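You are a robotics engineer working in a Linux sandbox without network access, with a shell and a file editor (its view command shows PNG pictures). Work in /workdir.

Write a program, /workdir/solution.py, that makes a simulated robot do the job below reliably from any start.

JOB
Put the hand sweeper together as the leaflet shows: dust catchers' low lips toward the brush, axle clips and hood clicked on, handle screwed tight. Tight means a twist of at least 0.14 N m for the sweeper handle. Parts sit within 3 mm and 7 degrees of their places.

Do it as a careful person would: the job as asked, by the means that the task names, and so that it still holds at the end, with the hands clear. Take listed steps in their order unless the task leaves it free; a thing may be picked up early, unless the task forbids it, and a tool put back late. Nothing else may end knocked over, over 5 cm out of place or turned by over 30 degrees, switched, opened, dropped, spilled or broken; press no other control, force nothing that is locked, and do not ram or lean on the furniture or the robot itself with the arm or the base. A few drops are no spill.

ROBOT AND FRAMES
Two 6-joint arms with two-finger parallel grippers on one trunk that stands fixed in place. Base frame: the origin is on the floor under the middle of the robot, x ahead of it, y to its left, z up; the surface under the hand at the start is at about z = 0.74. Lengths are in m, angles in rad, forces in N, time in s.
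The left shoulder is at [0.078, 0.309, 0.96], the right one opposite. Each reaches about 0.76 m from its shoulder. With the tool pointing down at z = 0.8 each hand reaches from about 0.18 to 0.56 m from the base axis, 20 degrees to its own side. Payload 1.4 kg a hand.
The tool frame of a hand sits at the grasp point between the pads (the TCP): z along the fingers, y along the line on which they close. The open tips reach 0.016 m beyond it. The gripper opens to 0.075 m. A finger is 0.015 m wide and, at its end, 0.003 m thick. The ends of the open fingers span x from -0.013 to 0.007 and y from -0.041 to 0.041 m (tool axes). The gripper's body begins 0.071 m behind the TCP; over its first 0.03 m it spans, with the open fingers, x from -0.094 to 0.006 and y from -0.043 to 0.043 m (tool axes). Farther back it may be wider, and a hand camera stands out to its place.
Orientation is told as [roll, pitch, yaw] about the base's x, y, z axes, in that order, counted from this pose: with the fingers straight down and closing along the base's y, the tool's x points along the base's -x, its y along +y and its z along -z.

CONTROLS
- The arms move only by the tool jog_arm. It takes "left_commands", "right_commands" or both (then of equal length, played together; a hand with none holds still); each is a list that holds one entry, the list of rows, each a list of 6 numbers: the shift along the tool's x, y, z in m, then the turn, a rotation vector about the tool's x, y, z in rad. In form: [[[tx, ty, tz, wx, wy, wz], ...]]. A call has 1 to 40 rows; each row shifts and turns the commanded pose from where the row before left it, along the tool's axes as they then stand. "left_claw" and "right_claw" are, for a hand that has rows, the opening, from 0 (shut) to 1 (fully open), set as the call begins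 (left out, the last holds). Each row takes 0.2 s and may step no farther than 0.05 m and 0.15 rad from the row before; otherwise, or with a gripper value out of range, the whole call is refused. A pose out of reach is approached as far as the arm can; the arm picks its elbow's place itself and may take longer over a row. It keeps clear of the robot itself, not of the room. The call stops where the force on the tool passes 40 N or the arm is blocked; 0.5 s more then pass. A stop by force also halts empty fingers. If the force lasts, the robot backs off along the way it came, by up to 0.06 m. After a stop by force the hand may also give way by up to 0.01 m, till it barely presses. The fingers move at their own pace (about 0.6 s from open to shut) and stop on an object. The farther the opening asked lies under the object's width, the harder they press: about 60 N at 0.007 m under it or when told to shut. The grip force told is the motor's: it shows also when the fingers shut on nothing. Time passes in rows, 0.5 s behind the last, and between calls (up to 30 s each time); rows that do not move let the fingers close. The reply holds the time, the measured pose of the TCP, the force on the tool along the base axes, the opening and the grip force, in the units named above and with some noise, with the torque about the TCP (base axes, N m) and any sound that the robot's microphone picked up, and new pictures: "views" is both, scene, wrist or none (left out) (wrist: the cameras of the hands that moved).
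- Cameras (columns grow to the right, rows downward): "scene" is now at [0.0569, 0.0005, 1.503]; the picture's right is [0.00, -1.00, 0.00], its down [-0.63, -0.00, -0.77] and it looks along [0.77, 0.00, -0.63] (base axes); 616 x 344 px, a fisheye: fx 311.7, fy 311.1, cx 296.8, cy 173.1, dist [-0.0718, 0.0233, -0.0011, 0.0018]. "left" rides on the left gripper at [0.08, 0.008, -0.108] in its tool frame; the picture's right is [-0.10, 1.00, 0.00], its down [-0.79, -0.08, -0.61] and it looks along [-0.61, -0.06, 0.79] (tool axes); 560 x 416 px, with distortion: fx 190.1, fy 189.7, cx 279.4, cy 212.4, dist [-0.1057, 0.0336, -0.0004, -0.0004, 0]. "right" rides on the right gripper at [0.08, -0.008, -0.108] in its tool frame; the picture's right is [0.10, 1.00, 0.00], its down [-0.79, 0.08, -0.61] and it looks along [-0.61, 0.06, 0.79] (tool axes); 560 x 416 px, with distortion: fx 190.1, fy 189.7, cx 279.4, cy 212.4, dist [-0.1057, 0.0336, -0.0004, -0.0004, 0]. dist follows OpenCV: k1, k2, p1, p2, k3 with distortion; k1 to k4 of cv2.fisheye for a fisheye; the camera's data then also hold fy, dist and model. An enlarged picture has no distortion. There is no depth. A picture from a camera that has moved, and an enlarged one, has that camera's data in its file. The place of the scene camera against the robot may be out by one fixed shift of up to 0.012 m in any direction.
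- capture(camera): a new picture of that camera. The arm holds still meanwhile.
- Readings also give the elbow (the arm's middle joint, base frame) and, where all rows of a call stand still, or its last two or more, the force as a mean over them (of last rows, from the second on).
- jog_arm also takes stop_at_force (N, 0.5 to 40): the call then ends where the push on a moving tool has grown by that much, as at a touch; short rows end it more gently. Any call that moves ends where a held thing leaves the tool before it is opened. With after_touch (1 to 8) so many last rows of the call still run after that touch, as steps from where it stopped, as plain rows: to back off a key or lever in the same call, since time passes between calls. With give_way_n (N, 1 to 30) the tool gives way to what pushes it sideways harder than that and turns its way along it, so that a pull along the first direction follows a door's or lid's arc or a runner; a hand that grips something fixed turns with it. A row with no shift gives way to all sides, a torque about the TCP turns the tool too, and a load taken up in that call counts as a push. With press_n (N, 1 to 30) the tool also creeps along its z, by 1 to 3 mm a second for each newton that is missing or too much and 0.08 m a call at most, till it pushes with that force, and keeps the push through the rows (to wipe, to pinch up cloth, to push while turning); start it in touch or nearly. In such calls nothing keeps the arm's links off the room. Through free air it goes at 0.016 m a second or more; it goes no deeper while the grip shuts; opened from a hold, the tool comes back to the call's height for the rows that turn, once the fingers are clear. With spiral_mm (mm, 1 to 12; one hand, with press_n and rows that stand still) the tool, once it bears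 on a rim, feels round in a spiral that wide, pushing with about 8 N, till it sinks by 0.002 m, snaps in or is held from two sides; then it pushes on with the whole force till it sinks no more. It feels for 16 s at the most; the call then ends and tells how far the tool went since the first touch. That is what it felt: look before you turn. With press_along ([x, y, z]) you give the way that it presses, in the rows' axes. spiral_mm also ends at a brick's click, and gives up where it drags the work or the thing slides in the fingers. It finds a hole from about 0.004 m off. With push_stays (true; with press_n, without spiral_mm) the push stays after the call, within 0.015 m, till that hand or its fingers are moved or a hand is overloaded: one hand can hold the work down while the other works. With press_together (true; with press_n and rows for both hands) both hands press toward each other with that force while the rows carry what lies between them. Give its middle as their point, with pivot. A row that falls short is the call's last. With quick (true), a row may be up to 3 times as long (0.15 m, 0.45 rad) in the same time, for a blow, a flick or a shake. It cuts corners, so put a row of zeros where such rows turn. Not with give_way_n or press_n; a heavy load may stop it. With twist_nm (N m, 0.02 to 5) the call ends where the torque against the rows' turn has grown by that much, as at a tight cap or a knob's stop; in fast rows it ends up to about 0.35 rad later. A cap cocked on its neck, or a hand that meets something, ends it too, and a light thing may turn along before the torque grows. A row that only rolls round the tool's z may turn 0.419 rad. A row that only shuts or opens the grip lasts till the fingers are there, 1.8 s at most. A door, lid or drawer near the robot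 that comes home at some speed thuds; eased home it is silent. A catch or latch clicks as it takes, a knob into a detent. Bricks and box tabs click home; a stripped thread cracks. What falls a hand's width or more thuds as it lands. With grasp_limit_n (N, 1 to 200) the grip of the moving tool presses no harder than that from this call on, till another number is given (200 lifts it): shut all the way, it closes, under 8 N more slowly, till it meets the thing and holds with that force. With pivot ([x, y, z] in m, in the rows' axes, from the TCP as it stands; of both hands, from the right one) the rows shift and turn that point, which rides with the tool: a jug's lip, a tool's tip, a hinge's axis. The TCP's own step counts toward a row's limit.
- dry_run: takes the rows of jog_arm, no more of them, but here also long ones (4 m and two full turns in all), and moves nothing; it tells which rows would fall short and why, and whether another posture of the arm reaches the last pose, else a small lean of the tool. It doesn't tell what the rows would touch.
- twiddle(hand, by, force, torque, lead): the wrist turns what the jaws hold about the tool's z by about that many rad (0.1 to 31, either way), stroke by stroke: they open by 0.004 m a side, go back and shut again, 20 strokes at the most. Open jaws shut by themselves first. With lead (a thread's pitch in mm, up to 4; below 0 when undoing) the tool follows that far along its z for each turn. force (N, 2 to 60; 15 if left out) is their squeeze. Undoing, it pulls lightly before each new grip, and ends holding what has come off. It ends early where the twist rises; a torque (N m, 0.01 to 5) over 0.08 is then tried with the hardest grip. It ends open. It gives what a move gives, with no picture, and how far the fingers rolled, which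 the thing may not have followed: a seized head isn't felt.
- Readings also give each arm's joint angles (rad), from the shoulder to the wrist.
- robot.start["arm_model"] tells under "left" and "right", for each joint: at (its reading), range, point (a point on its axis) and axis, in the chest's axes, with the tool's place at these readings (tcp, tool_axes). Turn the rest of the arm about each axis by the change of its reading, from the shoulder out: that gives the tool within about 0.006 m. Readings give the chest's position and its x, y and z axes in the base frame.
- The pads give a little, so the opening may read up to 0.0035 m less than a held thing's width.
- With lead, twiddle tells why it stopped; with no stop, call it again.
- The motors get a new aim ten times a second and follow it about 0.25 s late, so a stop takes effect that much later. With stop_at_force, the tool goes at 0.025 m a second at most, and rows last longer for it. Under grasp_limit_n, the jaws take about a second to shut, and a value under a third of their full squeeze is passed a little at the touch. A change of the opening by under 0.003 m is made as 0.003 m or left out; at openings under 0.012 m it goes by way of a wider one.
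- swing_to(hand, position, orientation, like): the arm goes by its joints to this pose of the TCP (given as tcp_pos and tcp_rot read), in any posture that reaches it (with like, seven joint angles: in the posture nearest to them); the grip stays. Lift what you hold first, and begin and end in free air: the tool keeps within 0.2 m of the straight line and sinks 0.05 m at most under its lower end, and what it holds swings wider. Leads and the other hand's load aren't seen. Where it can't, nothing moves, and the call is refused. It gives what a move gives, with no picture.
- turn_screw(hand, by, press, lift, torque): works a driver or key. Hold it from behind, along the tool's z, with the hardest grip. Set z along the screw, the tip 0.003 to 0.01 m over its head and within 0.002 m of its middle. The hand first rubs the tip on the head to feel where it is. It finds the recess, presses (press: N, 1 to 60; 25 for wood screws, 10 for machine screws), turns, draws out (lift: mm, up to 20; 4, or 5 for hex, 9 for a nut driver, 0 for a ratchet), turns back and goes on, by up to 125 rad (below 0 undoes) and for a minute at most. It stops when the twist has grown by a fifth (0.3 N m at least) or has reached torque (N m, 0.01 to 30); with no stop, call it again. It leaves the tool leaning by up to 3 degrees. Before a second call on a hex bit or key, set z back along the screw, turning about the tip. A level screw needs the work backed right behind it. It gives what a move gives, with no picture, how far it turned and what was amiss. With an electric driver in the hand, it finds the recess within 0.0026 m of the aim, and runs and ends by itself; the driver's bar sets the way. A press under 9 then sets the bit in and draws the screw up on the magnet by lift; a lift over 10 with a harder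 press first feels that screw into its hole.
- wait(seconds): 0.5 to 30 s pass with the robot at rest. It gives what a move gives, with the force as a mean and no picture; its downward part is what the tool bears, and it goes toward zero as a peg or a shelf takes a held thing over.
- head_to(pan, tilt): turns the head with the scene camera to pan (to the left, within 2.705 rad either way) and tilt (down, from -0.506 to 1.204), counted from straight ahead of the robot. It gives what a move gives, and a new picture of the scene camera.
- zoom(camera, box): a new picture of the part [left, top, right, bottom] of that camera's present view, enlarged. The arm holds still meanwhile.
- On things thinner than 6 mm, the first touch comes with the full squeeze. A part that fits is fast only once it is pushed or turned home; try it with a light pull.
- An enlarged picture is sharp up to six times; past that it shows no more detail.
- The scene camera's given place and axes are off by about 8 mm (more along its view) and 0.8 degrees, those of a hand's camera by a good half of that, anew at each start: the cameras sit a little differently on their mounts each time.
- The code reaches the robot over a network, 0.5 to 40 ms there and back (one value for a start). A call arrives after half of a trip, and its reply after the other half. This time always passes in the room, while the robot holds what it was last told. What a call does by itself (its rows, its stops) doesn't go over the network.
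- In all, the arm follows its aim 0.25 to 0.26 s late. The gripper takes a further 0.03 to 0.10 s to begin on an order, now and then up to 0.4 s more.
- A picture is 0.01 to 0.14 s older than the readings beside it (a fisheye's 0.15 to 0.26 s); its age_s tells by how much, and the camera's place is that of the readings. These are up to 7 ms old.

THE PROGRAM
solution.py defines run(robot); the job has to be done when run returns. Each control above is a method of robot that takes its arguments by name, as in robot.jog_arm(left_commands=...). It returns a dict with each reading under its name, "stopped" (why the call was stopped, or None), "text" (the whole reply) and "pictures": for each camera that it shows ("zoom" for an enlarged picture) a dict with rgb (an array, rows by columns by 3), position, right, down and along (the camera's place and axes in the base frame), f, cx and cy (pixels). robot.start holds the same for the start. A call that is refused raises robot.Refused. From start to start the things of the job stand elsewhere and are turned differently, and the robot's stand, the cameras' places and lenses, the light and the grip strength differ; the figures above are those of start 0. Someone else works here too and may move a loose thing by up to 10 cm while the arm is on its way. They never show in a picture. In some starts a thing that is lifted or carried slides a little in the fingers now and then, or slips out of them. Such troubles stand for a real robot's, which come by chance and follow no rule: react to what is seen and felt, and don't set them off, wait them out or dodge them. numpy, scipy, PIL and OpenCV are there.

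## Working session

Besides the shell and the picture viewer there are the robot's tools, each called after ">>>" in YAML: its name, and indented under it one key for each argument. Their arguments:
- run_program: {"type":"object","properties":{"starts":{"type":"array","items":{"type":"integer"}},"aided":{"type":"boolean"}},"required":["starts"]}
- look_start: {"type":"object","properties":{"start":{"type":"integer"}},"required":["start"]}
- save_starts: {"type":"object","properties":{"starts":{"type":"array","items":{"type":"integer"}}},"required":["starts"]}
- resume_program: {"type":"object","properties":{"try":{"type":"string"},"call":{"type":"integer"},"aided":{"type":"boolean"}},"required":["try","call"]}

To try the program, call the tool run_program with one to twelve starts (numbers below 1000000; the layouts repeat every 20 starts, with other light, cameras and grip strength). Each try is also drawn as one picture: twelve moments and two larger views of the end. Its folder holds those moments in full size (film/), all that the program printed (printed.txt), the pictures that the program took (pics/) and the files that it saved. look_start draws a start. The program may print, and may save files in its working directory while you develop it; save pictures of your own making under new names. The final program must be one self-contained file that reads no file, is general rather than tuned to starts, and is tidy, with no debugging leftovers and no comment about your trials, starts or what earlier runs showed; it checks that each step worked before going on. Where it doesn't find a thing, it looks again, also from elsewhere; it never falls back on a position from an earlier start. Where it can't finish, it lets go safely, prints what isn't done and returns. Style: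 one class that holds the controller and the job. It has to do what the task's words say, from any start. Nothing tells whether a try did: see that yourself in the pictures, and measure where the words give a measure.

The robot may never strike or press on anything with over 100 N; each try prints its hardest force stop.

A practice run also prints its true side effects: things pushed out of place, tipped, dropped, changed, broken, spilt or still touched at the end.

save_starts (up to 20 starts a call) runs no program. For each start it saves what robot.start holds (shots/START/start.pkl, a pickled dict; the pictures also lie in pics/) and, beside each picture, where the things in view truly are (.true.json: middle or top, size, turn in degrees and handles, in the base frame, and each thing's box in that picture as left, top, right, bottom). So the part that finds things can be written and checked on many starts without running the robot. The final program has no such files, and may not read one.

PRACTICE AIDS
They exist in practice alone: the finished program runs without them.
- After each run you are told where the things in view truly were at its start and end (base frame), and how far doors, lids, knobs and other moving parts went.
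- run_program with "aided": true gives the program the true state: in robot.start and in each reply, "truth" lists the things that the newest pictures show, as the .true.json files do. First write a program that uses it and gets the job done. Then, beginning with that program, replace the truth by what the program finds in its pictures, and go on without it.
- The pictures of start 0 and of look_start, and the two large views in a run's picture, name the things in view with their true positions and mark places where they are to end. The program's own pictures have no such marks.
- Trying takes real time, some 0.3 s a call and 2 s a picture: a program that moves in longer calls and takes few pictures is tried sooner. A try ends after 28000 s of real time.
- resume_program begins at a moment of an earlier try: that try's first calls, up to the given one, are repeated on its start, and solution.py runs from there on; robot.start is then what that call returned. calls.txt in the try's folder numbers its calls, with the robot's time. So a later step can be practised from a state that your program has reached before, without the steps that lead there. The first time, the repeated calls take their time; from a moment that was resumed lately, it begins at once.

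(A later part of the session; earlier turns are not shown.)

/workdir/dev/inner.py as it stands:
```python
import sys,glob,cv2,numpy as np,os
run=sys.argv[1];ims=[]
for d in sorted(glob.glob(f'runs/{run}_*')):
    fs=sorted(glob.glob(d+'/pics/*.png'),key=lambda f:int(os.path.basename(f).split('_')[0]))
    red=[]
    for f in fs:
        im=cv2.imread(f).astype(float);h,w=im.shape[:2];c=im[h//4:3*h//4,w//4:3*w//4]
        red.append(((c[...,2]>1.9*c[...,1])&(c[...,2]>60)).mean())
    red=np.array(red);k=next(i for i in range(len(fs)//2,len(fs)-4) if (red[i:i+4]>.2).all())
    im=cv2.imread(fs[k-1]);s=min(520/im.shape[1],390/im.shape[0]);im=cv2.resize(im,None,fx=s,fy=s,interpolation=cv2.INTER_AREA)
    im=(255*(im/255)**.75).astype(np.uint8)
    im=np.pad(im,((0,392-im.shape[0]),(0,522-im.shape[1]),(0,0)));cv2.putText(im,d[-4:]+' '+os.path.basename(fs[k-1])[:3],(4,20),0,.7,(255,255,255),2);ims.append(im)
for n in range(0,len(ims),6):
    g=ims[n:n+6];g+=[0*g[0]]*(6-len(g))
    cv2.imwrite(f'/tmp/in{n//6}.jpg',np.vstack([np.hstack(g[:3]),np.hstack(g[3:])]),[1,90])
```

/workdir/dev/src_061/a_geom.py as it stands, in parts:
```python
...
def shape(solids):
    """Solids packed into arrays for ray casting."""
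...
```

View /tmp/m.jpg

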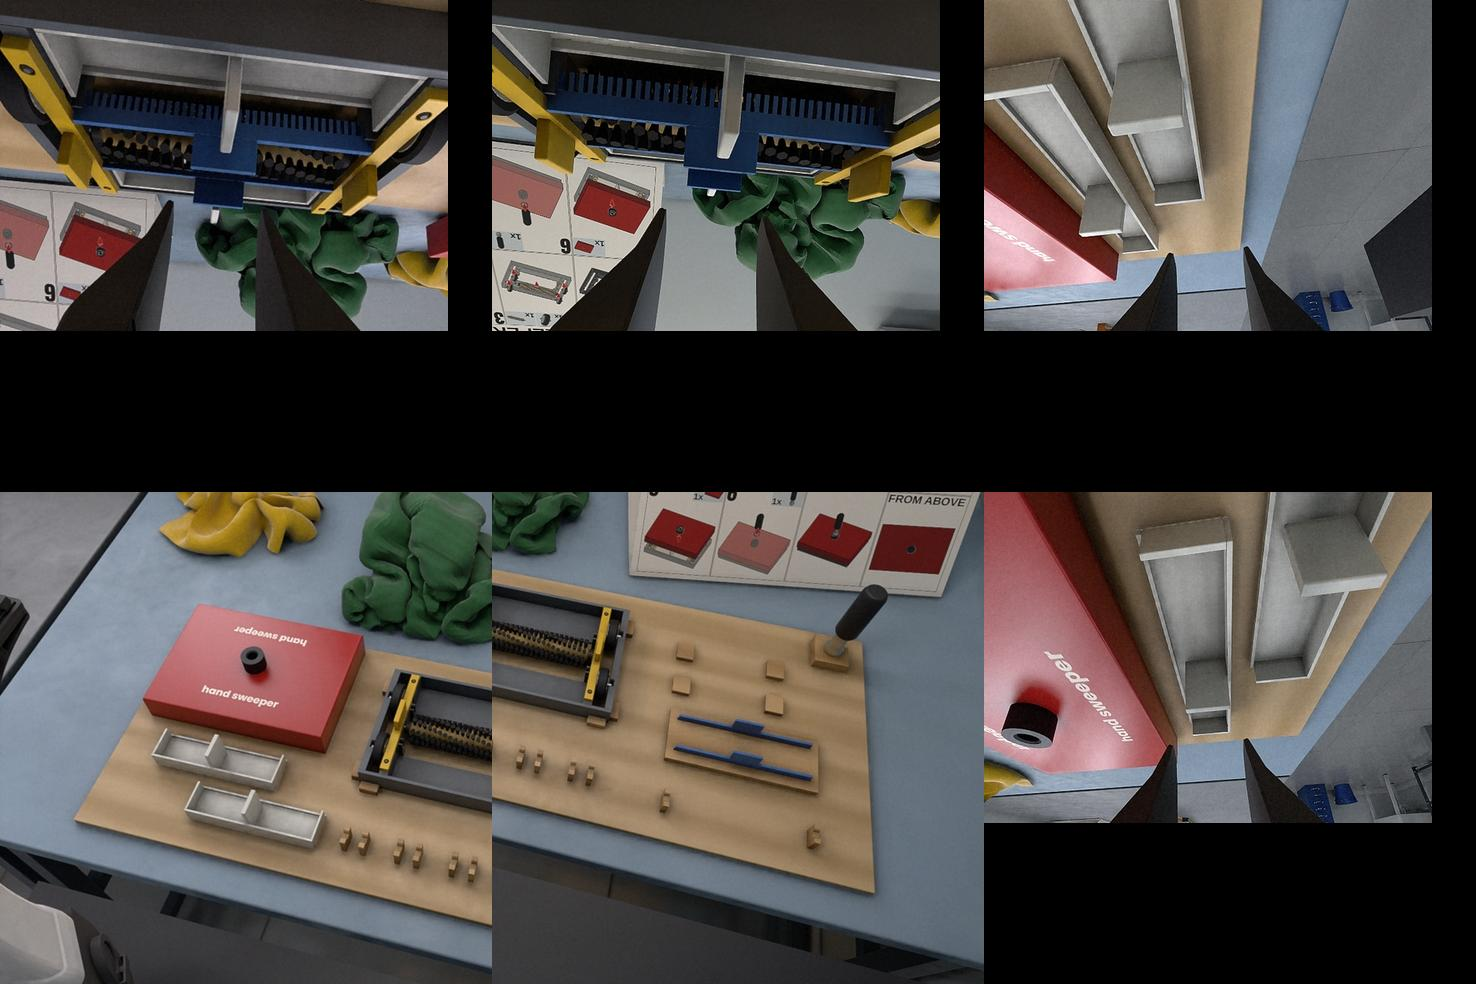

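>>> run_program:
  starts: [1081,1084,1086,1088,1089,1092,1094,1097,1102,1115,1116,1118]

```text
start 1081: the program ran to its end; ended at 991 s after 518 calls; force stops 1, the hardest at 40 N; side effects: none; picture: runs/062_start1081/film.png
truly, at the start (base frame, m): brush roller middle [0.352, -0.117, 0.769], turned 0.0 degrees; sweeper wheel middle [0.362, 0.238, 0.769], turned 0.0 degrees; sweeper wheel middle [0.362, 0.178, 0.769], turned 0.0 degrees; sweeper wheel middle [0.362, 0.118, 0.769], turned 0.0 degrees; sweeper wheel middle [0.362, 0.058, 0.769], turned 0.0 degrees; brush comb middle [0.417, -0.117, 0.769], turned -90.0 degrees; brush comb middle [0.457, -0.117, 0.769], turned -90.0 degrees; dust catcher middle [0.321, 0.41, 0.772], turned -112.0 degrees; dust catcher middle [0.422, 0.423, 0.772], turned -90.0 degrees; axle clip middle [0.507, -0.097, 0.768], turned 0.0 degrees; axle clip middle [0.557, -0.097, 0.768], turned 0.0 degrees; sweeper hood middle [0.544, 0.423, 0.777], turned -90.0 degrees; sweeper handle middle [0.597, -0.217, 0.82], turned -90.0 degrees; sweeper work board middle [0.472, 0.148, 0.756], turned -90.0 degrees; sweeper frame middle [0.512, 0.148, 0.766], turned -90.0 degrees
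truly, at the end (base frame, m): dust catcher middle [0.462, 0.148, 0.776], turned -90.0 degrees; dust catcher middle [0.562, 0.148, 0.776], turned 90.0 degrees; sweeper hood middle [0.512, 0.148, 0.799], turned -90.0 degrees; sweeper handle middle [0.512, 0.148, 0.883], turned -30.0 degrees
The handle is tight with a twist of 0.30 N m.
The sweeper is put together.

start 1084: the program ran to its end; ended at 926 s after 497 calls; force stops 0; side effects: none; picture: runs/062_start1084/film.png
truly, at the start (base frame, m): brush roller middle [0.352, -0.117, 0.769], turned 0.0 degrees; sweeper wheel middle [0.362, 0.238, 0.769], turned 0.0 degrees; sweeper wheel middle [0.362, 0.178, 0.769], turned 0.0 degrees; sweeper wheel middle [0.362, 0.118, 0.769], turned 0.0 degrees; sweeper wheel middle [0.362, 0.058, 0.769], turned 0.0 degrees; brush comb middle [0.417, -0.117, 0.769], turned -90.0 degrees; brush comb middle [0.457, -0.117, 0.769], turned -90.0 degrees; dust catcher middle [0.356, 0.359, 0.772], turned 96.0 degrees; dust catcher middle [0.418, 0.453, 0.772], turned 89.0 degrees; axle clip middle [0.35, -0.004, 0.753], turned 91.0 degrees; axle clip middle [0.587, -0.123, 0.753], turned 25.0 degrees; sweeper hood middle [0.544, 0.423, 0.777], turned -90.0 degrees; sweeper handle middle [0.597, -0.217, 0.82], turned -90.0 degrees; sweeper work board middle [0.472, 0.148, 0.756], turned -90.0 degrees; sweeper frame middle [0.512, 0.148, 0.766], turned -90.0 degrees
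truly, at the end (base frame, m): sweeper wheel middle [0.477, 0.242, 0.77], turned 0.0 degrees; dust catcher middle [0.462, 0.148, 0.776], turned -90.0 degrees; sweeper hood middle [0.512, 0.148, 0.799], turned -90.0 degrees; sweeper handle middle [0.512, 0.148, 0.883], turned -30.0 degrees
The handle is tight with a twist of 0.46 N m.
The sweeper is put together.

start 1086: the program ran to its end; ended at 992 s after 556 calls; force stops 0; side effects: none; picture: runs/062_start1086/film.png
truly, at the start (base frame, m): brush roller middle [0.352, -0.117, 0.769], turned 0.0 degrees; sweeper wheel middle [0.361, 0.238, 0.769], turned 0.0 degrees; sweeper wheel middle [0.362, 0.178, 0.769], turned 0.0 degrees; sweeper wheel middle [0.362, 0.118, 0.769], turned 0.0 degrees; sweeper wheel middle [0.362, 0.058, 0.769], turned 0.0 degrees; brush comb middle [0.417, -0.117, 0.769], turned -90.0 degrees; brush comb middle [0.457, -0.117, 0.769], turned -90.0 degrees; dust catcher middle [0.338, 0.497, 0.772], turned -100.0 degrees; dust catcher middle [0.422, 0.423, 0.772], turned -90.0 degrees; axle clip middle [0.507, -0.097, 0.768], turned 0.0 degrees; axle clip middle [0.59, -0.037, 0.754], turned -137.0 degrees; sweeper hood middle [0.544, 0.423, 0.777], turned -90.0 degrees; sweeper handle middle [0.597, -0.217, 0.82], turned -90.0 degrees; sweeper work board middle [0.472, 0.148, 0.756], turned -90.0 degrees; sweeper frame middle [0.512, 0.148, 0.766], turned -90.0 degrees
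truly, at the end (base frame, m): dust catcher middle [0.562, 0.149, 0.776], turned 90.0 degrees; dust catcher middle [0.461, 0.148, 0.776], turned -90.0 degrees; sweeper hood middle [0.512, 0.149, 0.799], turned -90.0 degrees; sweeper handle middle [0.512, 0.149, 0.883], turned -30.0 degrees
The handle is tight with a twist of 0.44 N m.
The sweeper is put together.

start 1088: the program ran to its end; ended at 1074 s after 582 calls; force stops 0; side effects: none; picture: runs/062_start1088/film.png
truly, at the start (base frame, m): brush roller middle [0.352, -0.117, 0.769], turned 0.0 degrees; sweeper wheel middle [0.362, 0.238, 0.769], turned 0.0 degrees; sweeper wheel middle [0.362, 0.178, 0.769], turned 0.0 degrees; sweeper wheel middle [0.362, 0.118, 0.769], turned 0.0 degrees; sweeper wheel middle [0.362, 0.058, 0.769], turned 0.0 degrees; brush comb middle [0.417, -0.117, 0.769], turned -90.0 degrees; brush comb middle [0.457, -0.117, 0.769], turned -90.0 degrees; dust catcher middle [0.322, 0.378, 0.772], turned -104.0 degrees; dust catcher middle [0.415, 0.454, 0.772], turned 92.0 degrees; axle clip middle [0.564, -0.134, 0.759], turned 45.0 degrees; axle clip middle [0.619, 0.034, 0.753], turned -8.0 degrees; sweeper hood middle [0.544, 0.423, 0.777], turned -90.0 degrees; sweeper handle middle [0.597, -0.217, 0.82], turned -90.0 degrees
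truly, at the end (base frame, m): axle clip middle [0.513, 0.229, 0.788], turned 90.0 degrees; axle clip middle [0.512, 0.067, 0.788], turned -90.0 degrees; sweeper hood middle [0.513, 0.148, 0.799], turned -90.0 degrees; sweeper handle middle [0.513, 0.148, 0.883], turned -31.0 degrees
The handle is tight with a twist of 0.42 N m.
The sweeper is put together.

start 1089: the program ran to its end; ended at 994 s after 548 calls; force stops 0; side effects: none; picture: runs/062_start1089/film.png
truly, at the start (base frame, m): brush roller middle [0.352, -0.117, 0.769], turned 0.0 degrees; sweeper wheel middle [0.361, 0.238, 0.769], turned 0.0 degrees; sweeper wheel middle [0.362, 0.178, 0.769], turned 0.0 degrees; sweeper wheel middle [0.362, 0.118, 0.769], turned 0.0 degrees; sweeper wheel middle [0.362, 0.058, 0.769], turned 0.0 degrees; brush comb middle [0.417, -0.117, 0.769], turned -90.0 degrees; brush comb middle [0.457, -0.117, 0.769], turned -90.0 degrees; dust catcher middle [0.326, 0.475, 0.772], turned -75.0 degrees; dust catcher middle [0.422, 0.423, 0.772], turned -90.0 degrees; axle clip middle [0.507, -0.097, 0.768], turned 0.0 degrees; axle clip middle [0.615, -0.076, 0.753], turned -33.0 degrees; sweeper hood middle [0.544, 0.423, 0.777], turned -90.0 degrees; sweeper handle middle [0.597, -0.217, 0.82], turned -90.0 degrees; sweeper work board middle [0.472, 0.148, 0.756], turned -90.0 degrees; sweeper frame middle [0.512, 0.148, 0.766], turned -90.0 degrees
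truly, at the end (base frame, m): dust catcher middle [0.563, 0.149, 0.776], turned 89.0 degrees; dust catcher middle [0.46, 0.148, 0.776], turned -90.0 degrees; sweeper hood middle [0.512, 0.149, 0.799], turned -90.0 degrees; sweeper handle middle [0.512, 0.149, 0.883], turned -31.0 degrees
The handle is tight with a twist of 0.29 N m.
The sweeper is put together.

start 1092: the program ran to its end; ended at 1040 s after 590 calls; force stops 0; side effects: none; picture: runs/062_start1092/film.png
truly, at the start (base frame, m): brush roller middle [0.302, -0.117, 0.769], turned 0.0 degrees; sweeper wheel middle [0.312, 0.238, 0.769], turned 0.0 degrees; sweeper wheel middle [0.312, 0.178, 0.769], turned 0.0 degrees; sweeper wheel middle [0.312, 0.118, 0.769], turned 0.0 degrees; sweeper wheel middle [0.312, 0.058, 0.769], turned 0.0 degrees; brush comb middle [0.367, -0.117, 0.769], turned -90.0 degrees; brush comb middle [0.407, -0.117, 0.769], turned -90.0 degrees; dust catcher middle [0.289, 0.507, 0.772], turned -92.0 degrees; dust catcher middle [0.372, 0.423, 0.772], turned -90.0 degrees; axle clip middle [0.258, -0.01, 0.75], turned -180.0 degrees; axle clip middle [0.507, -0.097, 0.768], turned 0.0 degrees; sweeper hood middle [0.494, 0.423, 0.777], turned -90.0 degrees; sweeper handle middle [0.547, -0.217, 0.82], turned -90.0 degrees; hand sweeper leaflet middle [0.72, -0.101, 0.873], turned -85.0 degrees; sweeper work board middle [0.422, 0.148, 0.756], turned -90.0 degrees; sweeper frame middle [0.462, 0.148, 0.766], turned -90.0 degrees
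truly, at the end (base frame, m): dust catcher middle [0.513, 0.148, 0.776], turned 90.0 degrees; dust catcher middle [0.412, 0.148, 0.776], turned -90.0 degrees; sweeper hood middle [0.462, 0.148, 0.799], turned -90.0 degrees; sweeper handle middle [0.462, 0.148, 0.883], turned -46.0 degrees
The handle is tight with a twist of 0.32 N m.
The sweeper is put together.

start 1094: the program ran to its end; ended at 1019 s after 553 calls; force stops 0; side effects: none; picture: runs/062_start1094/film.png
truly, at the start (base frame, m): brush roller middle [0.352, -0.117, 0.769], turned 0.0 degrees; sweeper wheel middle [0.361, 0.238, 0.769], turned 0.0 degrees; sweeper wheel middle [0.362, 0.178, 0.769], turned 0.0 degrees; sweeper wheel middle [0.362, 0.118, 0.769], turned 0.0 degrees; sweeper wheel middle [0.362, 0.058, 0.769], turned 0.0 degrees; brush comb middle [0.417, -0.117, 0.769], turned -90.0 degrees; brush comb middle [0.457, -0.117, 0.769], turned -90.0 degrees; dust catcher middle [0.323, 0.364, 0.772], turned 69.0 degrees; dust catcher middle [0.422, 0.423, 0.772], turned -90.0 degrees; axle clip middle [0.525, -0.048, 0.759], turned 17.0 degrees; axle clip middle [0.615, -0.057, 0.753], turned 2.0 degrees; sweeper hood middle [0.542, 0.484, 0.777], turned 88.0 degrees; sweeper handle middle [0.597, -0.217, 0.82], turned -90.0 degrees; sweeper work board middle [0.472, 0.148, 0.756], turned -90.0 degrees; sweeper frame middle [0.512, 0.148, 0.766], turned -90.0 degrees
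truly, at the end (base frame, m): sweeper wheel middle [0.548, 0.242, 0.77], turned 0.0 degrees; axle clip middle [0.512, 0.229, 0.788], turned -90.0 degrees; sweeper hood middle [0.512, 0.148, 0.799], turned 90.0 degrees; sweeper handle middle [0.512, 0.148, 0.883], turned -30.0 degrees
The handle is tight with a twist of 0.60 N m.
The sweeper is put together.

start 1097: the program ran to its end; ended at 949 s after 546 calls; force stops 0; side effects: none; picture: runs/062_start1097/film.png
truly, at the start (base frame, m): brush roller middle [0.302, -0.117, 0.769], turned 0.0 degrees; sweeper wheel middle [0.312, 0.238, 0.769], turned 0.0 degrees; sweeper wheel middle [0.312, 0.178, 0.769], turned 0.0 degrees; sweeper wheel middle [0.312, 0.118, 0.769], turned 0.0 degrees; sweeper wheel middle [0.312, 0.058, 0.769], turned 0.0 degrees; brush comb middle [0.367, -0.117, 0.769], turned -90.0 degrees; brush comb middle [0.407, -0.117, 0.769], turned -90.0 degrees; dust catcher middle [0.255, 0.5, 0.771], turned -105.0 degrees; dust catcher middle [0.372, 0.423, 0.772], turned -90.0 degrees; axle clip middle [0.48, -0.13, 0.753], turned 31.0 degrees; axle clip middle [0.507, -0.097, 0.768], turned 0.0 degrees; sweeper hood middle [0.494, 0.423, 0.777], turned -90.0 degrees; sweeper handle middle [0.547, -0.217, 0.82], turned -90.0 degrees; sweeper frame middle [0.462, 0.148, 0.766], turned -90.0 degrees; sweeper work board middle [0.422, 0.148, 0.756], turned -90.0 degrees; hand sweeper leaflet middle [0.745, -0.132, 0.873], turned -86.0 degrees
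truly, at the end (base frame, m): dust catcher middle [0.412, 0.148, 0.776], turned -90.0 degrees; dust catcher middle [0.513, 0.148, 0.776], turned 90.0 degrees; sweeper hood middle [0.462, 0.148, 0.799], turned -90.0 degrees; sweeper handle middle [0.462, 0.148, 0.883], turned -46.0 degrees
The handle is tight with a twist of 0.34 N m.
The sweeper is put together.

start 1102: the program ran to its end; ended at 1133 s after 639 calls; force stops 0; side effects: none; picture: runs/062_start1102/film.png
truly, at the start (base frame, m): brush roller middle [0.402, -0.117, 0.769], turned 0.0 degrees; sweeper wheel middle [0.411, 0.238, 0.769], turned 0.0 degrees; sweeper wheel middle [0.412, 0.178, 0.769], turned 0.0 degrees; sweeper wheel middle [0.412, 0.118, 0.769], turned 0.0 degrees; sweeper wheel middle [0.412, 0.058, 0.769], turned 0.0 degrees; brush comb middle [0.467, -0.117, 0.769], turned -90.0 degrees; brush comb middle [0.507, -0.117, 0.769], turned -90.0 degrees; dust catcher middle [0.4, 0.423, 0.772], turned -90.0 degrees; dust catcher middle [0.472, 0.423, 0.772], turned -90.0 degrees; axle clip middle [0.566, -0.064, 0.759], turned -24.0 degrees; axle clip middle [0.661, -0.092, 0.753], turned -168.0 degrees; sweeper hood middle [0.594, 0.423, 0.777], turned -90.0 degrees; sweeper handle middle [0.647, -0.217, 0.82], turned -90.0 degrees; sweeper work board middle [0.522, 0.148, 0.756], turned -90.0 degrees; sweeper frame middle [0.562, 0.148, 0.766], turned -90.0 degrees
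truly, at the end (base frame, m): dust catcher middle [0.612, 0.148, 0.776], turned 90.0 degrees; dust catcher middle [0.511, 0.148, 0.776], turned -90.0 degrees; sweeper hood middle [0.562, 0.148, 0.799], turned -90.0 degrees; sweeper handle middle [0.562, 0.148, 0.883], turned -30.0 degrees
The handle is tight with a twist of 0.36 N m.
The sweeper is put together.

start 1115: the program ran to its end; ended at 1005 s after 532 calls; force stops 0; side effects: none; picture: runs/062_start1115/film.png
truly, at the start (base frame, m): brush roller middle [0.302, -0.167, 0.769], turned 0.0 degrees; sweeper wheel middle [0.312, 0.188, 0.769], turned 0.0 degrees; sweeper wheel middle [0.312, 0.128, 0.769], turned 0.0 degrees; sweeper wheel middle [0.312, 0.068, 0.769], turned 0.0 degrees; sweeper wheel middle [0.312, 0.008, 0.769], turned 0.0 degrees; brush comb middle [0.367, -0.167, 0.769], turned -90.0 degrees; brush comb middle [0.407, -0.167, 0.769], turned -90.0 degrees; dust catcher middle [0.256, 0.306, 0.771], turned -84.0 degrees; dust catcher middle [0.372, 0.373, 0.772], turned -90.0 degrees; axle clip middle [0.569, -0.132, 0.753], turned 175.0 degrees; axle clip middle [0.484, -0.105, 0.757], turned -176.0 degrees; sweeper hood middle [0.494, 0.373, 0.777], turned -90.0 degrees; sweeper handle middle [0.547, -0.267, 0.82], turned -90.0 degrees; sweeper work board middle [0.422, 0.098, 0.756], turned -90.0 degrees; sweeper frame middle [0.462, 0.098, 0.766], turned -90.0 degrees
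truly, at the end (base frame, m): dust catcher middle [0.412, 0.098, 0.776], turned -90.0 degrees; dust catcher middle [0.513, 0.098, 0.776], turned 90.0 degrees; sweeper hood middle [0.462, 0.098, 0.799], turned -90.0 degrees; sweeper handle middle [0.462, 0.098, 0.883], turned -60.0 degrees
The handle is tight with a twist of 0.31 N m.
The sweeper is put together.

start 1116: the program ran to its end; ended at 952 s after 519 calls; force stops 0; side effects: none; picture: runs/062_start1116/film.png
truly, at the start (base frame, m): brush roller middle [0.352, -0.167, 0.769], turned 0.0 degrees; sweeper wheel middle [0.362, 0.188, 0.769], turned 0.0 degrees; sweeper wheel middle [0.362, 0.128, 0.769], turned 0.0 degrees; sweeper wheel middle [0.362, 0.068, 0.769], turned 0.0 degrees; sweeper wheel middle [0.362, 0.008, 0.769], turned 0.0 degrees; brush comb middle [0.417, -0.167, 0.769], turned -90.0 degrees; brush comb middle [0.457, -0.167, 0.769], turned -90.0 degrees; dust catcher middle [0.35, 0.373, 0.772], turned -90.0 degrees; dust catcher middle [0.422, 0.373, 0.772], turned -90.0 degrees; axle clip middle [0.482, -0.042, 0.753], turned -89.0 degrees; axle clip middle [0.541, -0.134, 0.753], turned -60.0 degrees; sweeper hood middle [0.587, 0.429, 0.777], turned 16.0 degrees; sweeper handle middle [0.597, -0.267, 0.82], turned -90.0 degrees; sweeper work board middle [0.472, 0.098, 0.756], turned -90.0 degrees; sweeper frame middle [0.512, 0.098, 0.766], turned -90.0 degrees
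truly, at the end (base frame, m): sweeper hood middle [0.512, 0.098, 0.799], turned -90.0 degrees; sweeper handle middle [0.512, 0.098, 0.883], turned -66.0 degrees
The handle is tight with a twist of 0.43 N m.
The sweeper is put together.

start 1118: the program ran to its end; ended at 1280 s after 643 calls; force stops 0; side effects: none; picture: runs/062_start1118/film.png
truly, at the start (base frame, m): brush roller middle [0.402, -0.117, 0.769], turned 0.0 degrees; sweeper wheel middle [0.412, 0.238, 0.769], turned 0.0 degrees; sweeper wheel middle [0.412, 0.178, 0.769], turned 0.0 degrees; sweeper wheel middle [0.412, 0.118, 0.769], turned 0.0 degrees; sweeper wheel middle [0.412, 0.058, 0.769], turned 0.0 degrees; brush comb middle [0.467, -0.117, 0.769], turned -90.0 degrees; brush comb middle [0.507, -0.117, 0.769], turned -90.0 degrees; dust catcher middle [0.374, 0.493, 0.772], turned -108.0 degrees; dust catcher middle [0.472, 0.423, 0.772], turned -90.0 degrees; axle clip middle [0.684, -0.043, 0.752], turned 8.0 degrees; axle clip middle [0.607, -0.097, 0.768], turned 0.0 degrees; sweeper hood middle [0.594, 0.423, 0.777], turned -90.0 degrees; sweeper handle middle [0.647, -0.217, 0.82], turned -90.0 degrees; sweeper work board middle [0.522, 0.148, 0.756], turned -90.0 degrees; sweeper frame middle [0.562, 0.148, 0.766], turned -90.0 degrees
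truly, at the end (base frame, m): dust catcher middle [0.612, 0.149, 0.776], turned 90.0 degrees; dust catcher middle [0.511, 0.148, 0.776], turned -90.0 degrees; sweeper hood middle [0.562, 0.148, 0.799], turned -90.0 degrees; sweeper handle middle [0.562, 0.148, 0.883], turned -30.0 degrees
The handle is tight with a twist of 0.47 N m.
The sweeper is put together.
```

```bash
cd /workdir; md5sum solution.py dev/final_061.py runs/062_start1118/solution.py; for d in runs/062_*; do echo "$(basename $d): swing_to=$(grep swing_to $d/calls.txt | awk '{printf "%s@%ss ", $1,$2}') head_to=$(grep head_to $d/calls.txt | awk '{printf "%s@%ss ", $1,$2}') pics=$(ls $d/pics/*.png | wc -l)"; done; sed -i 's/(red\[i:i+4\]>.2).all())/(red[i:i+4]>.2).all())\n    while red[k-1]>.08: k-=1/' dev/inner.py; python3 dev/inner.py 062
```

```text
13688ed42bc4f4b61d2c3d31df3a9c0b  solution.py
13688ed42bc4f4b61d2c3d31df3a9c0b  dev/final_061.py
13688ed42bc4f4b61d2c3d31df3a9c0b  runs/062_start1118/solution.py
062_start1081: swing_to=353@647.6s 372@675.8s  head_to=3@4.6s  pics=114
062_start1084: swing_to= head_to=3@6.6s  pics=115
062_start1086: swing_to=244@455.1s 245@455.8s  head_to=3@7.0s  pics=132
062_start1088: swing_to= head_to=3@4.5s  pics=139
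062_start1089: swing_to=207@384.2s 208@384.9s  head_to=3@7.0s  pics=124
062_start1092: swing_to= head_to=3@4.5s  pics=130
062_start1094: swing_to=415@718.5s 416@719.6s  head_to=3@7.5s  pics=125
062_start1097: swing_to= head_to=3@4.2s  pics=117
062_start1102: swing_to=278@540.5s 280@546.3s  head_to=3@4.8s  pics=141
062_start1115: swing_to= head_to=3@7.1s  pics=122
062_start1116: swing_to= head_to=3@6.7s  pics=132
062_start1118: swing_to=527@1036.3s 528@1037.5s  head_to=3@6.9s 471@817.2s 485@888.4s 498@951.3s  pics=164
```

View /tmp/in0.jpg

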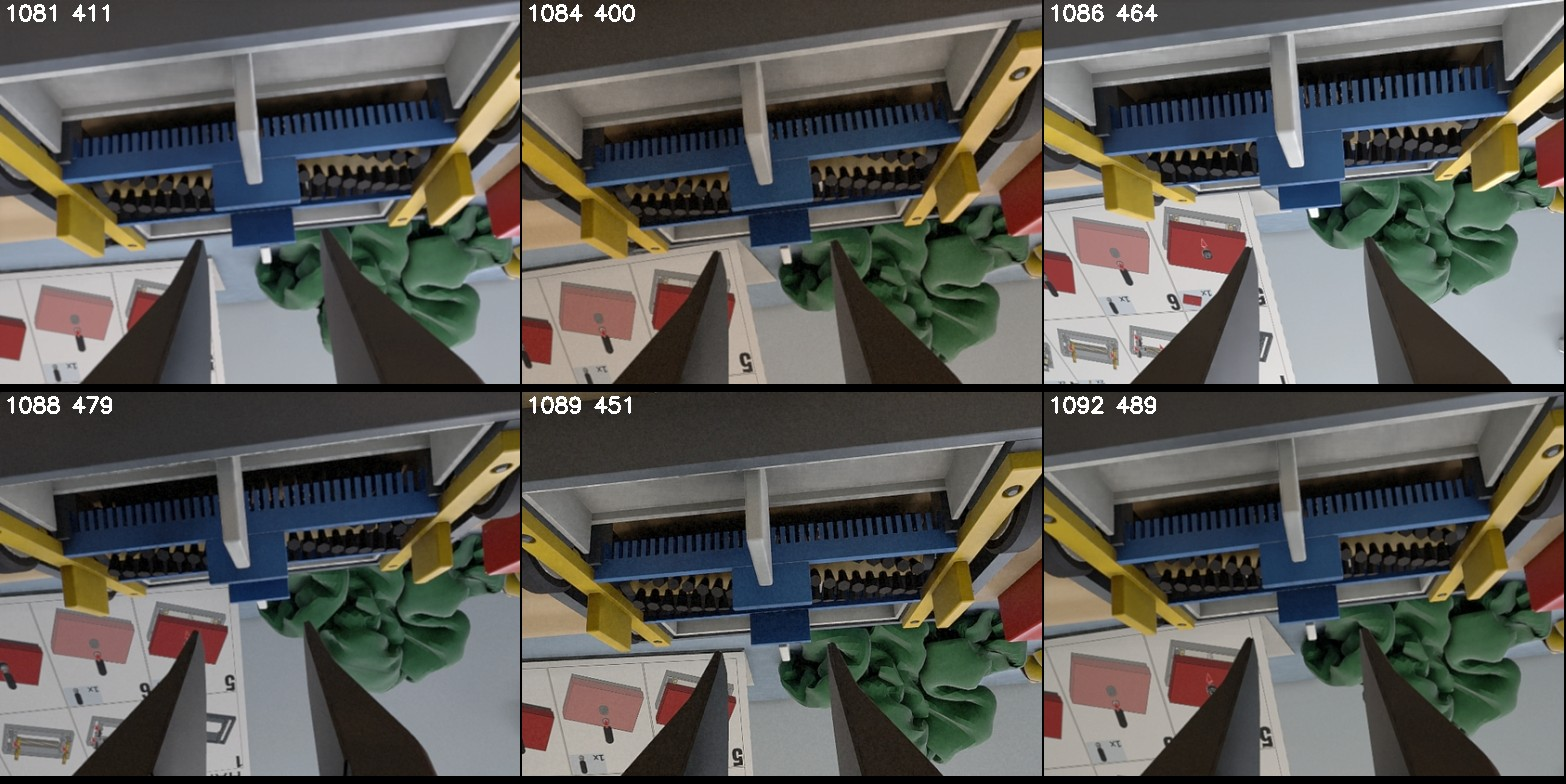

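View /tmp/in1.jpg

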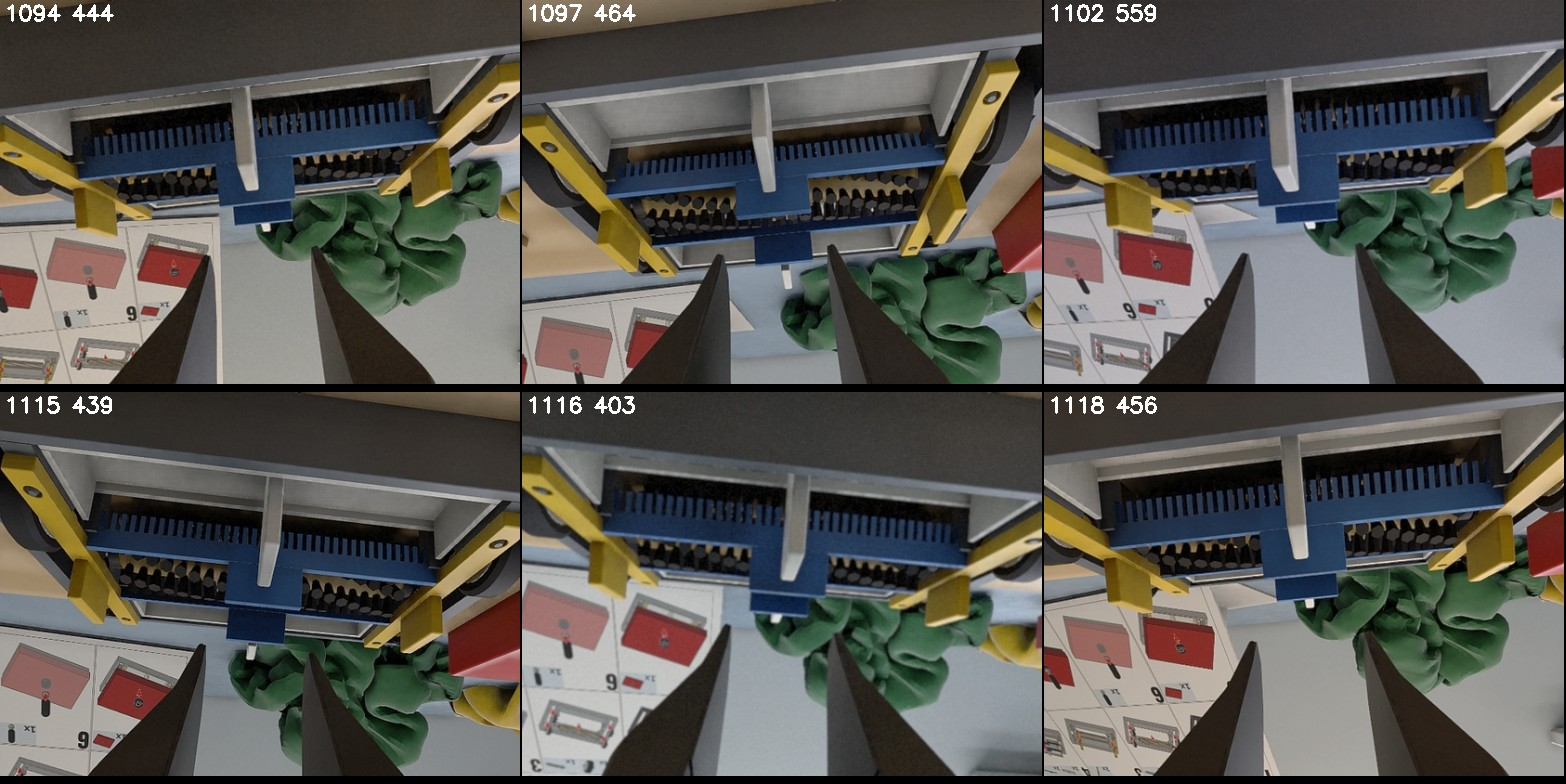

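```bash
cd /workdir; cat > dev/sheet.py <<'EOF'
import sys,glob,cv2,numpy as np,os
d,a,b,cols,w=sys.argv[1],*map(int,sys.argv[2:6]);h=w*3//4
num=lambda f:int(os.path.basename(f).split('_')[0])
ims=[]
for f in sorted(glob.glob(f'runs/{d}/pics/*.png'),key=num):
    if a<=num(f)<=b:
        im=cv2.imread(f);s=min((w-2)/im.shape[1],(h-2)/im.shape[0]);im=cv2.resize(im,None,fx=s,fy=s,interpolation=cv2.INTER_AREA)
        im=(255*(im/255)**.75).astype(np.uint8);im=np.pad(im,((0,h-im.shape[0]),(0,w-im.shape[1]),(0,0)))
        cv2.putText(im,str(num(f)),(2,12),0,.42,(0,255,255),1);ims.append(im)
ims+=[0*ims[0]]*(-len(ims)%cols)
cv2.imwrite(sys.argv[6] if len(sys.argv)>6 else '/tmp/m.jpg',np.vstack([np.hstack(ims[i:i+cols]) for i in range(0,len(ims),cols)]),[1,88])
EOF
python3 dev/sheet.py 062_start1118 457 590 7 220; sed -n 455,530p runs/062_start1118/calls.txt | awk '{printf "%s:%s:%s ", $1,$2,substr($4,1,4)}'
```

```text
455:778.4:jog_ 456:780.2:jog_ 457:780.2:zoom 458:780.7:capt 459:787.2:jog_ 460:787.2:zoom 461:789.5:jog_ 462:789.5:zoom 463:794.9:jog_ 464:797.7:jog_ 465:798.4:jog_ 466:799.5:jog_ 467:801.9:jog_ 468:801.9:zoom 469:811.6:jog_ 470:816.2:jog_ 471:817.2:head 472:817.8:zoom 473:818.9:zoom 474:845.7:jog_ 475:845.7:zoom 476:861.3:jog_ 477:861.3:zoom 478:865.5:jog_ 479:866.2:jog_ 480:870.1:jog_ 481:872.5:jog_ 482:872.5:zoom 483:884.2:jog_ 484:887.4:jog_ 485:888.4:head 486:889.3:zoom 487:891.5:zoom 488:917.0:jog_ 489:917.0:zoom 490:920.1:jog_ 491:920.1:zoom 492:923.3:jog_ 493:927.4:jog_ 494:929.7:jog_ 495:929.8:zoom 496:945.4:jog_ 497:950.2:jog_ 498:951.3:head 499:952.1:zoom 500:954.4:zoom 501:979.4:jog_ 502:979.4:zoom 503:982.7:jog_ 504:983.4:jog_ 505:984.1:jog_ 506:984.1:zoom 507:987.1:jog_ 508:988.4:jog_ 509:990.1:jog_ 510:990.1:zoom 511:1001.7:jog_ 512:1001.7:zoom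 513:1005.0:jog_ 514:1005.7:jog_ 515:1006.8:jog_ 516:1008.7:jog_ 517:1018.0:jog_ 518:1018.7:jog_ 519:1018.7:zoom 520:1022.6:jog_ 521:1022.7:zoom 522:1026.2:jog_ 523:1027.6:jog_ 524:1029.5:jog_ 525:1030.8:jog_ 526:1035.6:jog_ 527:1036.3:swin 528:1037.5:swin 529:1042.1:jog_ 530:1042.1:zoom 
```

View /tmp/m.jpg

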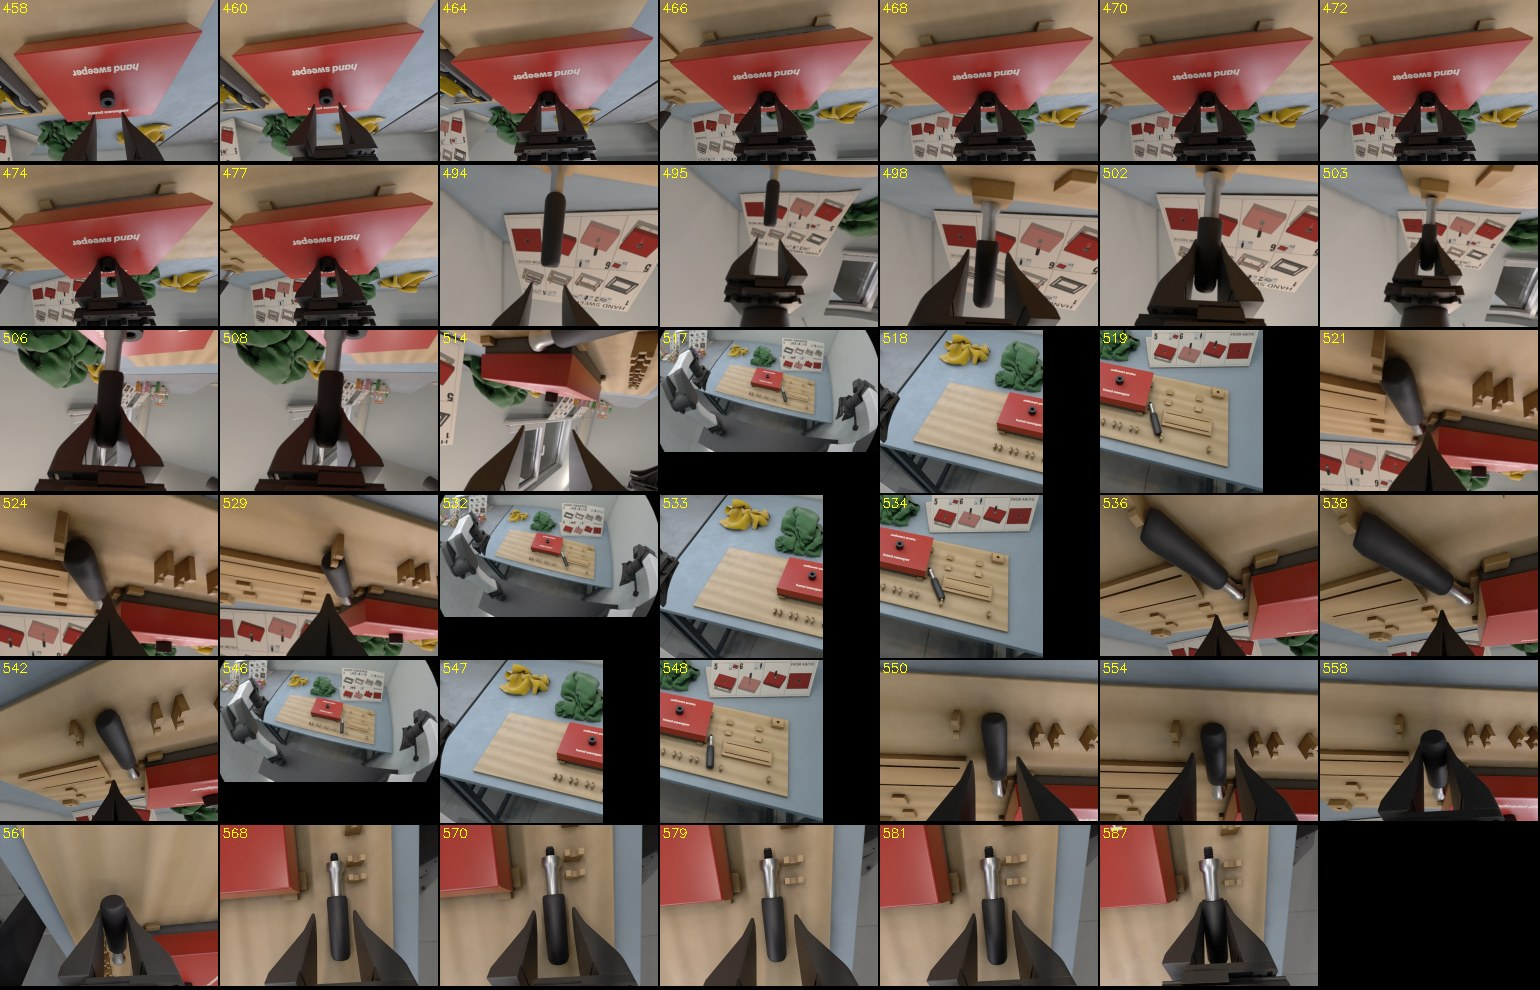

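```bash
cd /workdir; python3 dev/sheet.py 062_start1118 494 514 4 390; sed -n 440,470p runs/062_start1118/calls.txt | awk '{printf "%s:%s:%s ", $1,$2,substr($4,1,4)}'; cat runs/062_start1118/pics/506_zoom.json | tr -d ' \n' | cut -c1-500
```

```text
440:755.5:jog_ 441:756.5:jog_ 442:757.4:jog_ 443:758.9:jog_ 444:759.6:jog_ 445:761.1:jog_ 446:763.3:jog_ 447:767.8:jog_ 448:771.6:jog_ 449:771.6:zoom 450:771.7:capt 451:774.0:jog_ 452:774.7:jog_ 453:774.8:zoom 454:777.1:jog_ 455:778.4:jog_ 456:780.2:jog_ 457:780.2:zoom 458:780.7:capt 459:787.2:jog_ 460:787.2:zoom 461:789.5:jog_ 462:789.5:zoom 463:794.9:jog_ 464:797.7:jog_ 465:798.4:jog_ 466:799.5:jog_ 467:801.9:jog_ 468:801.9:zoom 469:811.6:jog_ 470:816.2:jog_ {"position":[0.5044,0.0118,0.8891],"right":[-0.8672,0.4977,0.0133],"down":[-0.0753,-0.1577,0.9846],"along":[0.4922,0.8529,0.1743],"f":302.9,"cx":278.5,"cy":231.9,"age_s":0.117}
```

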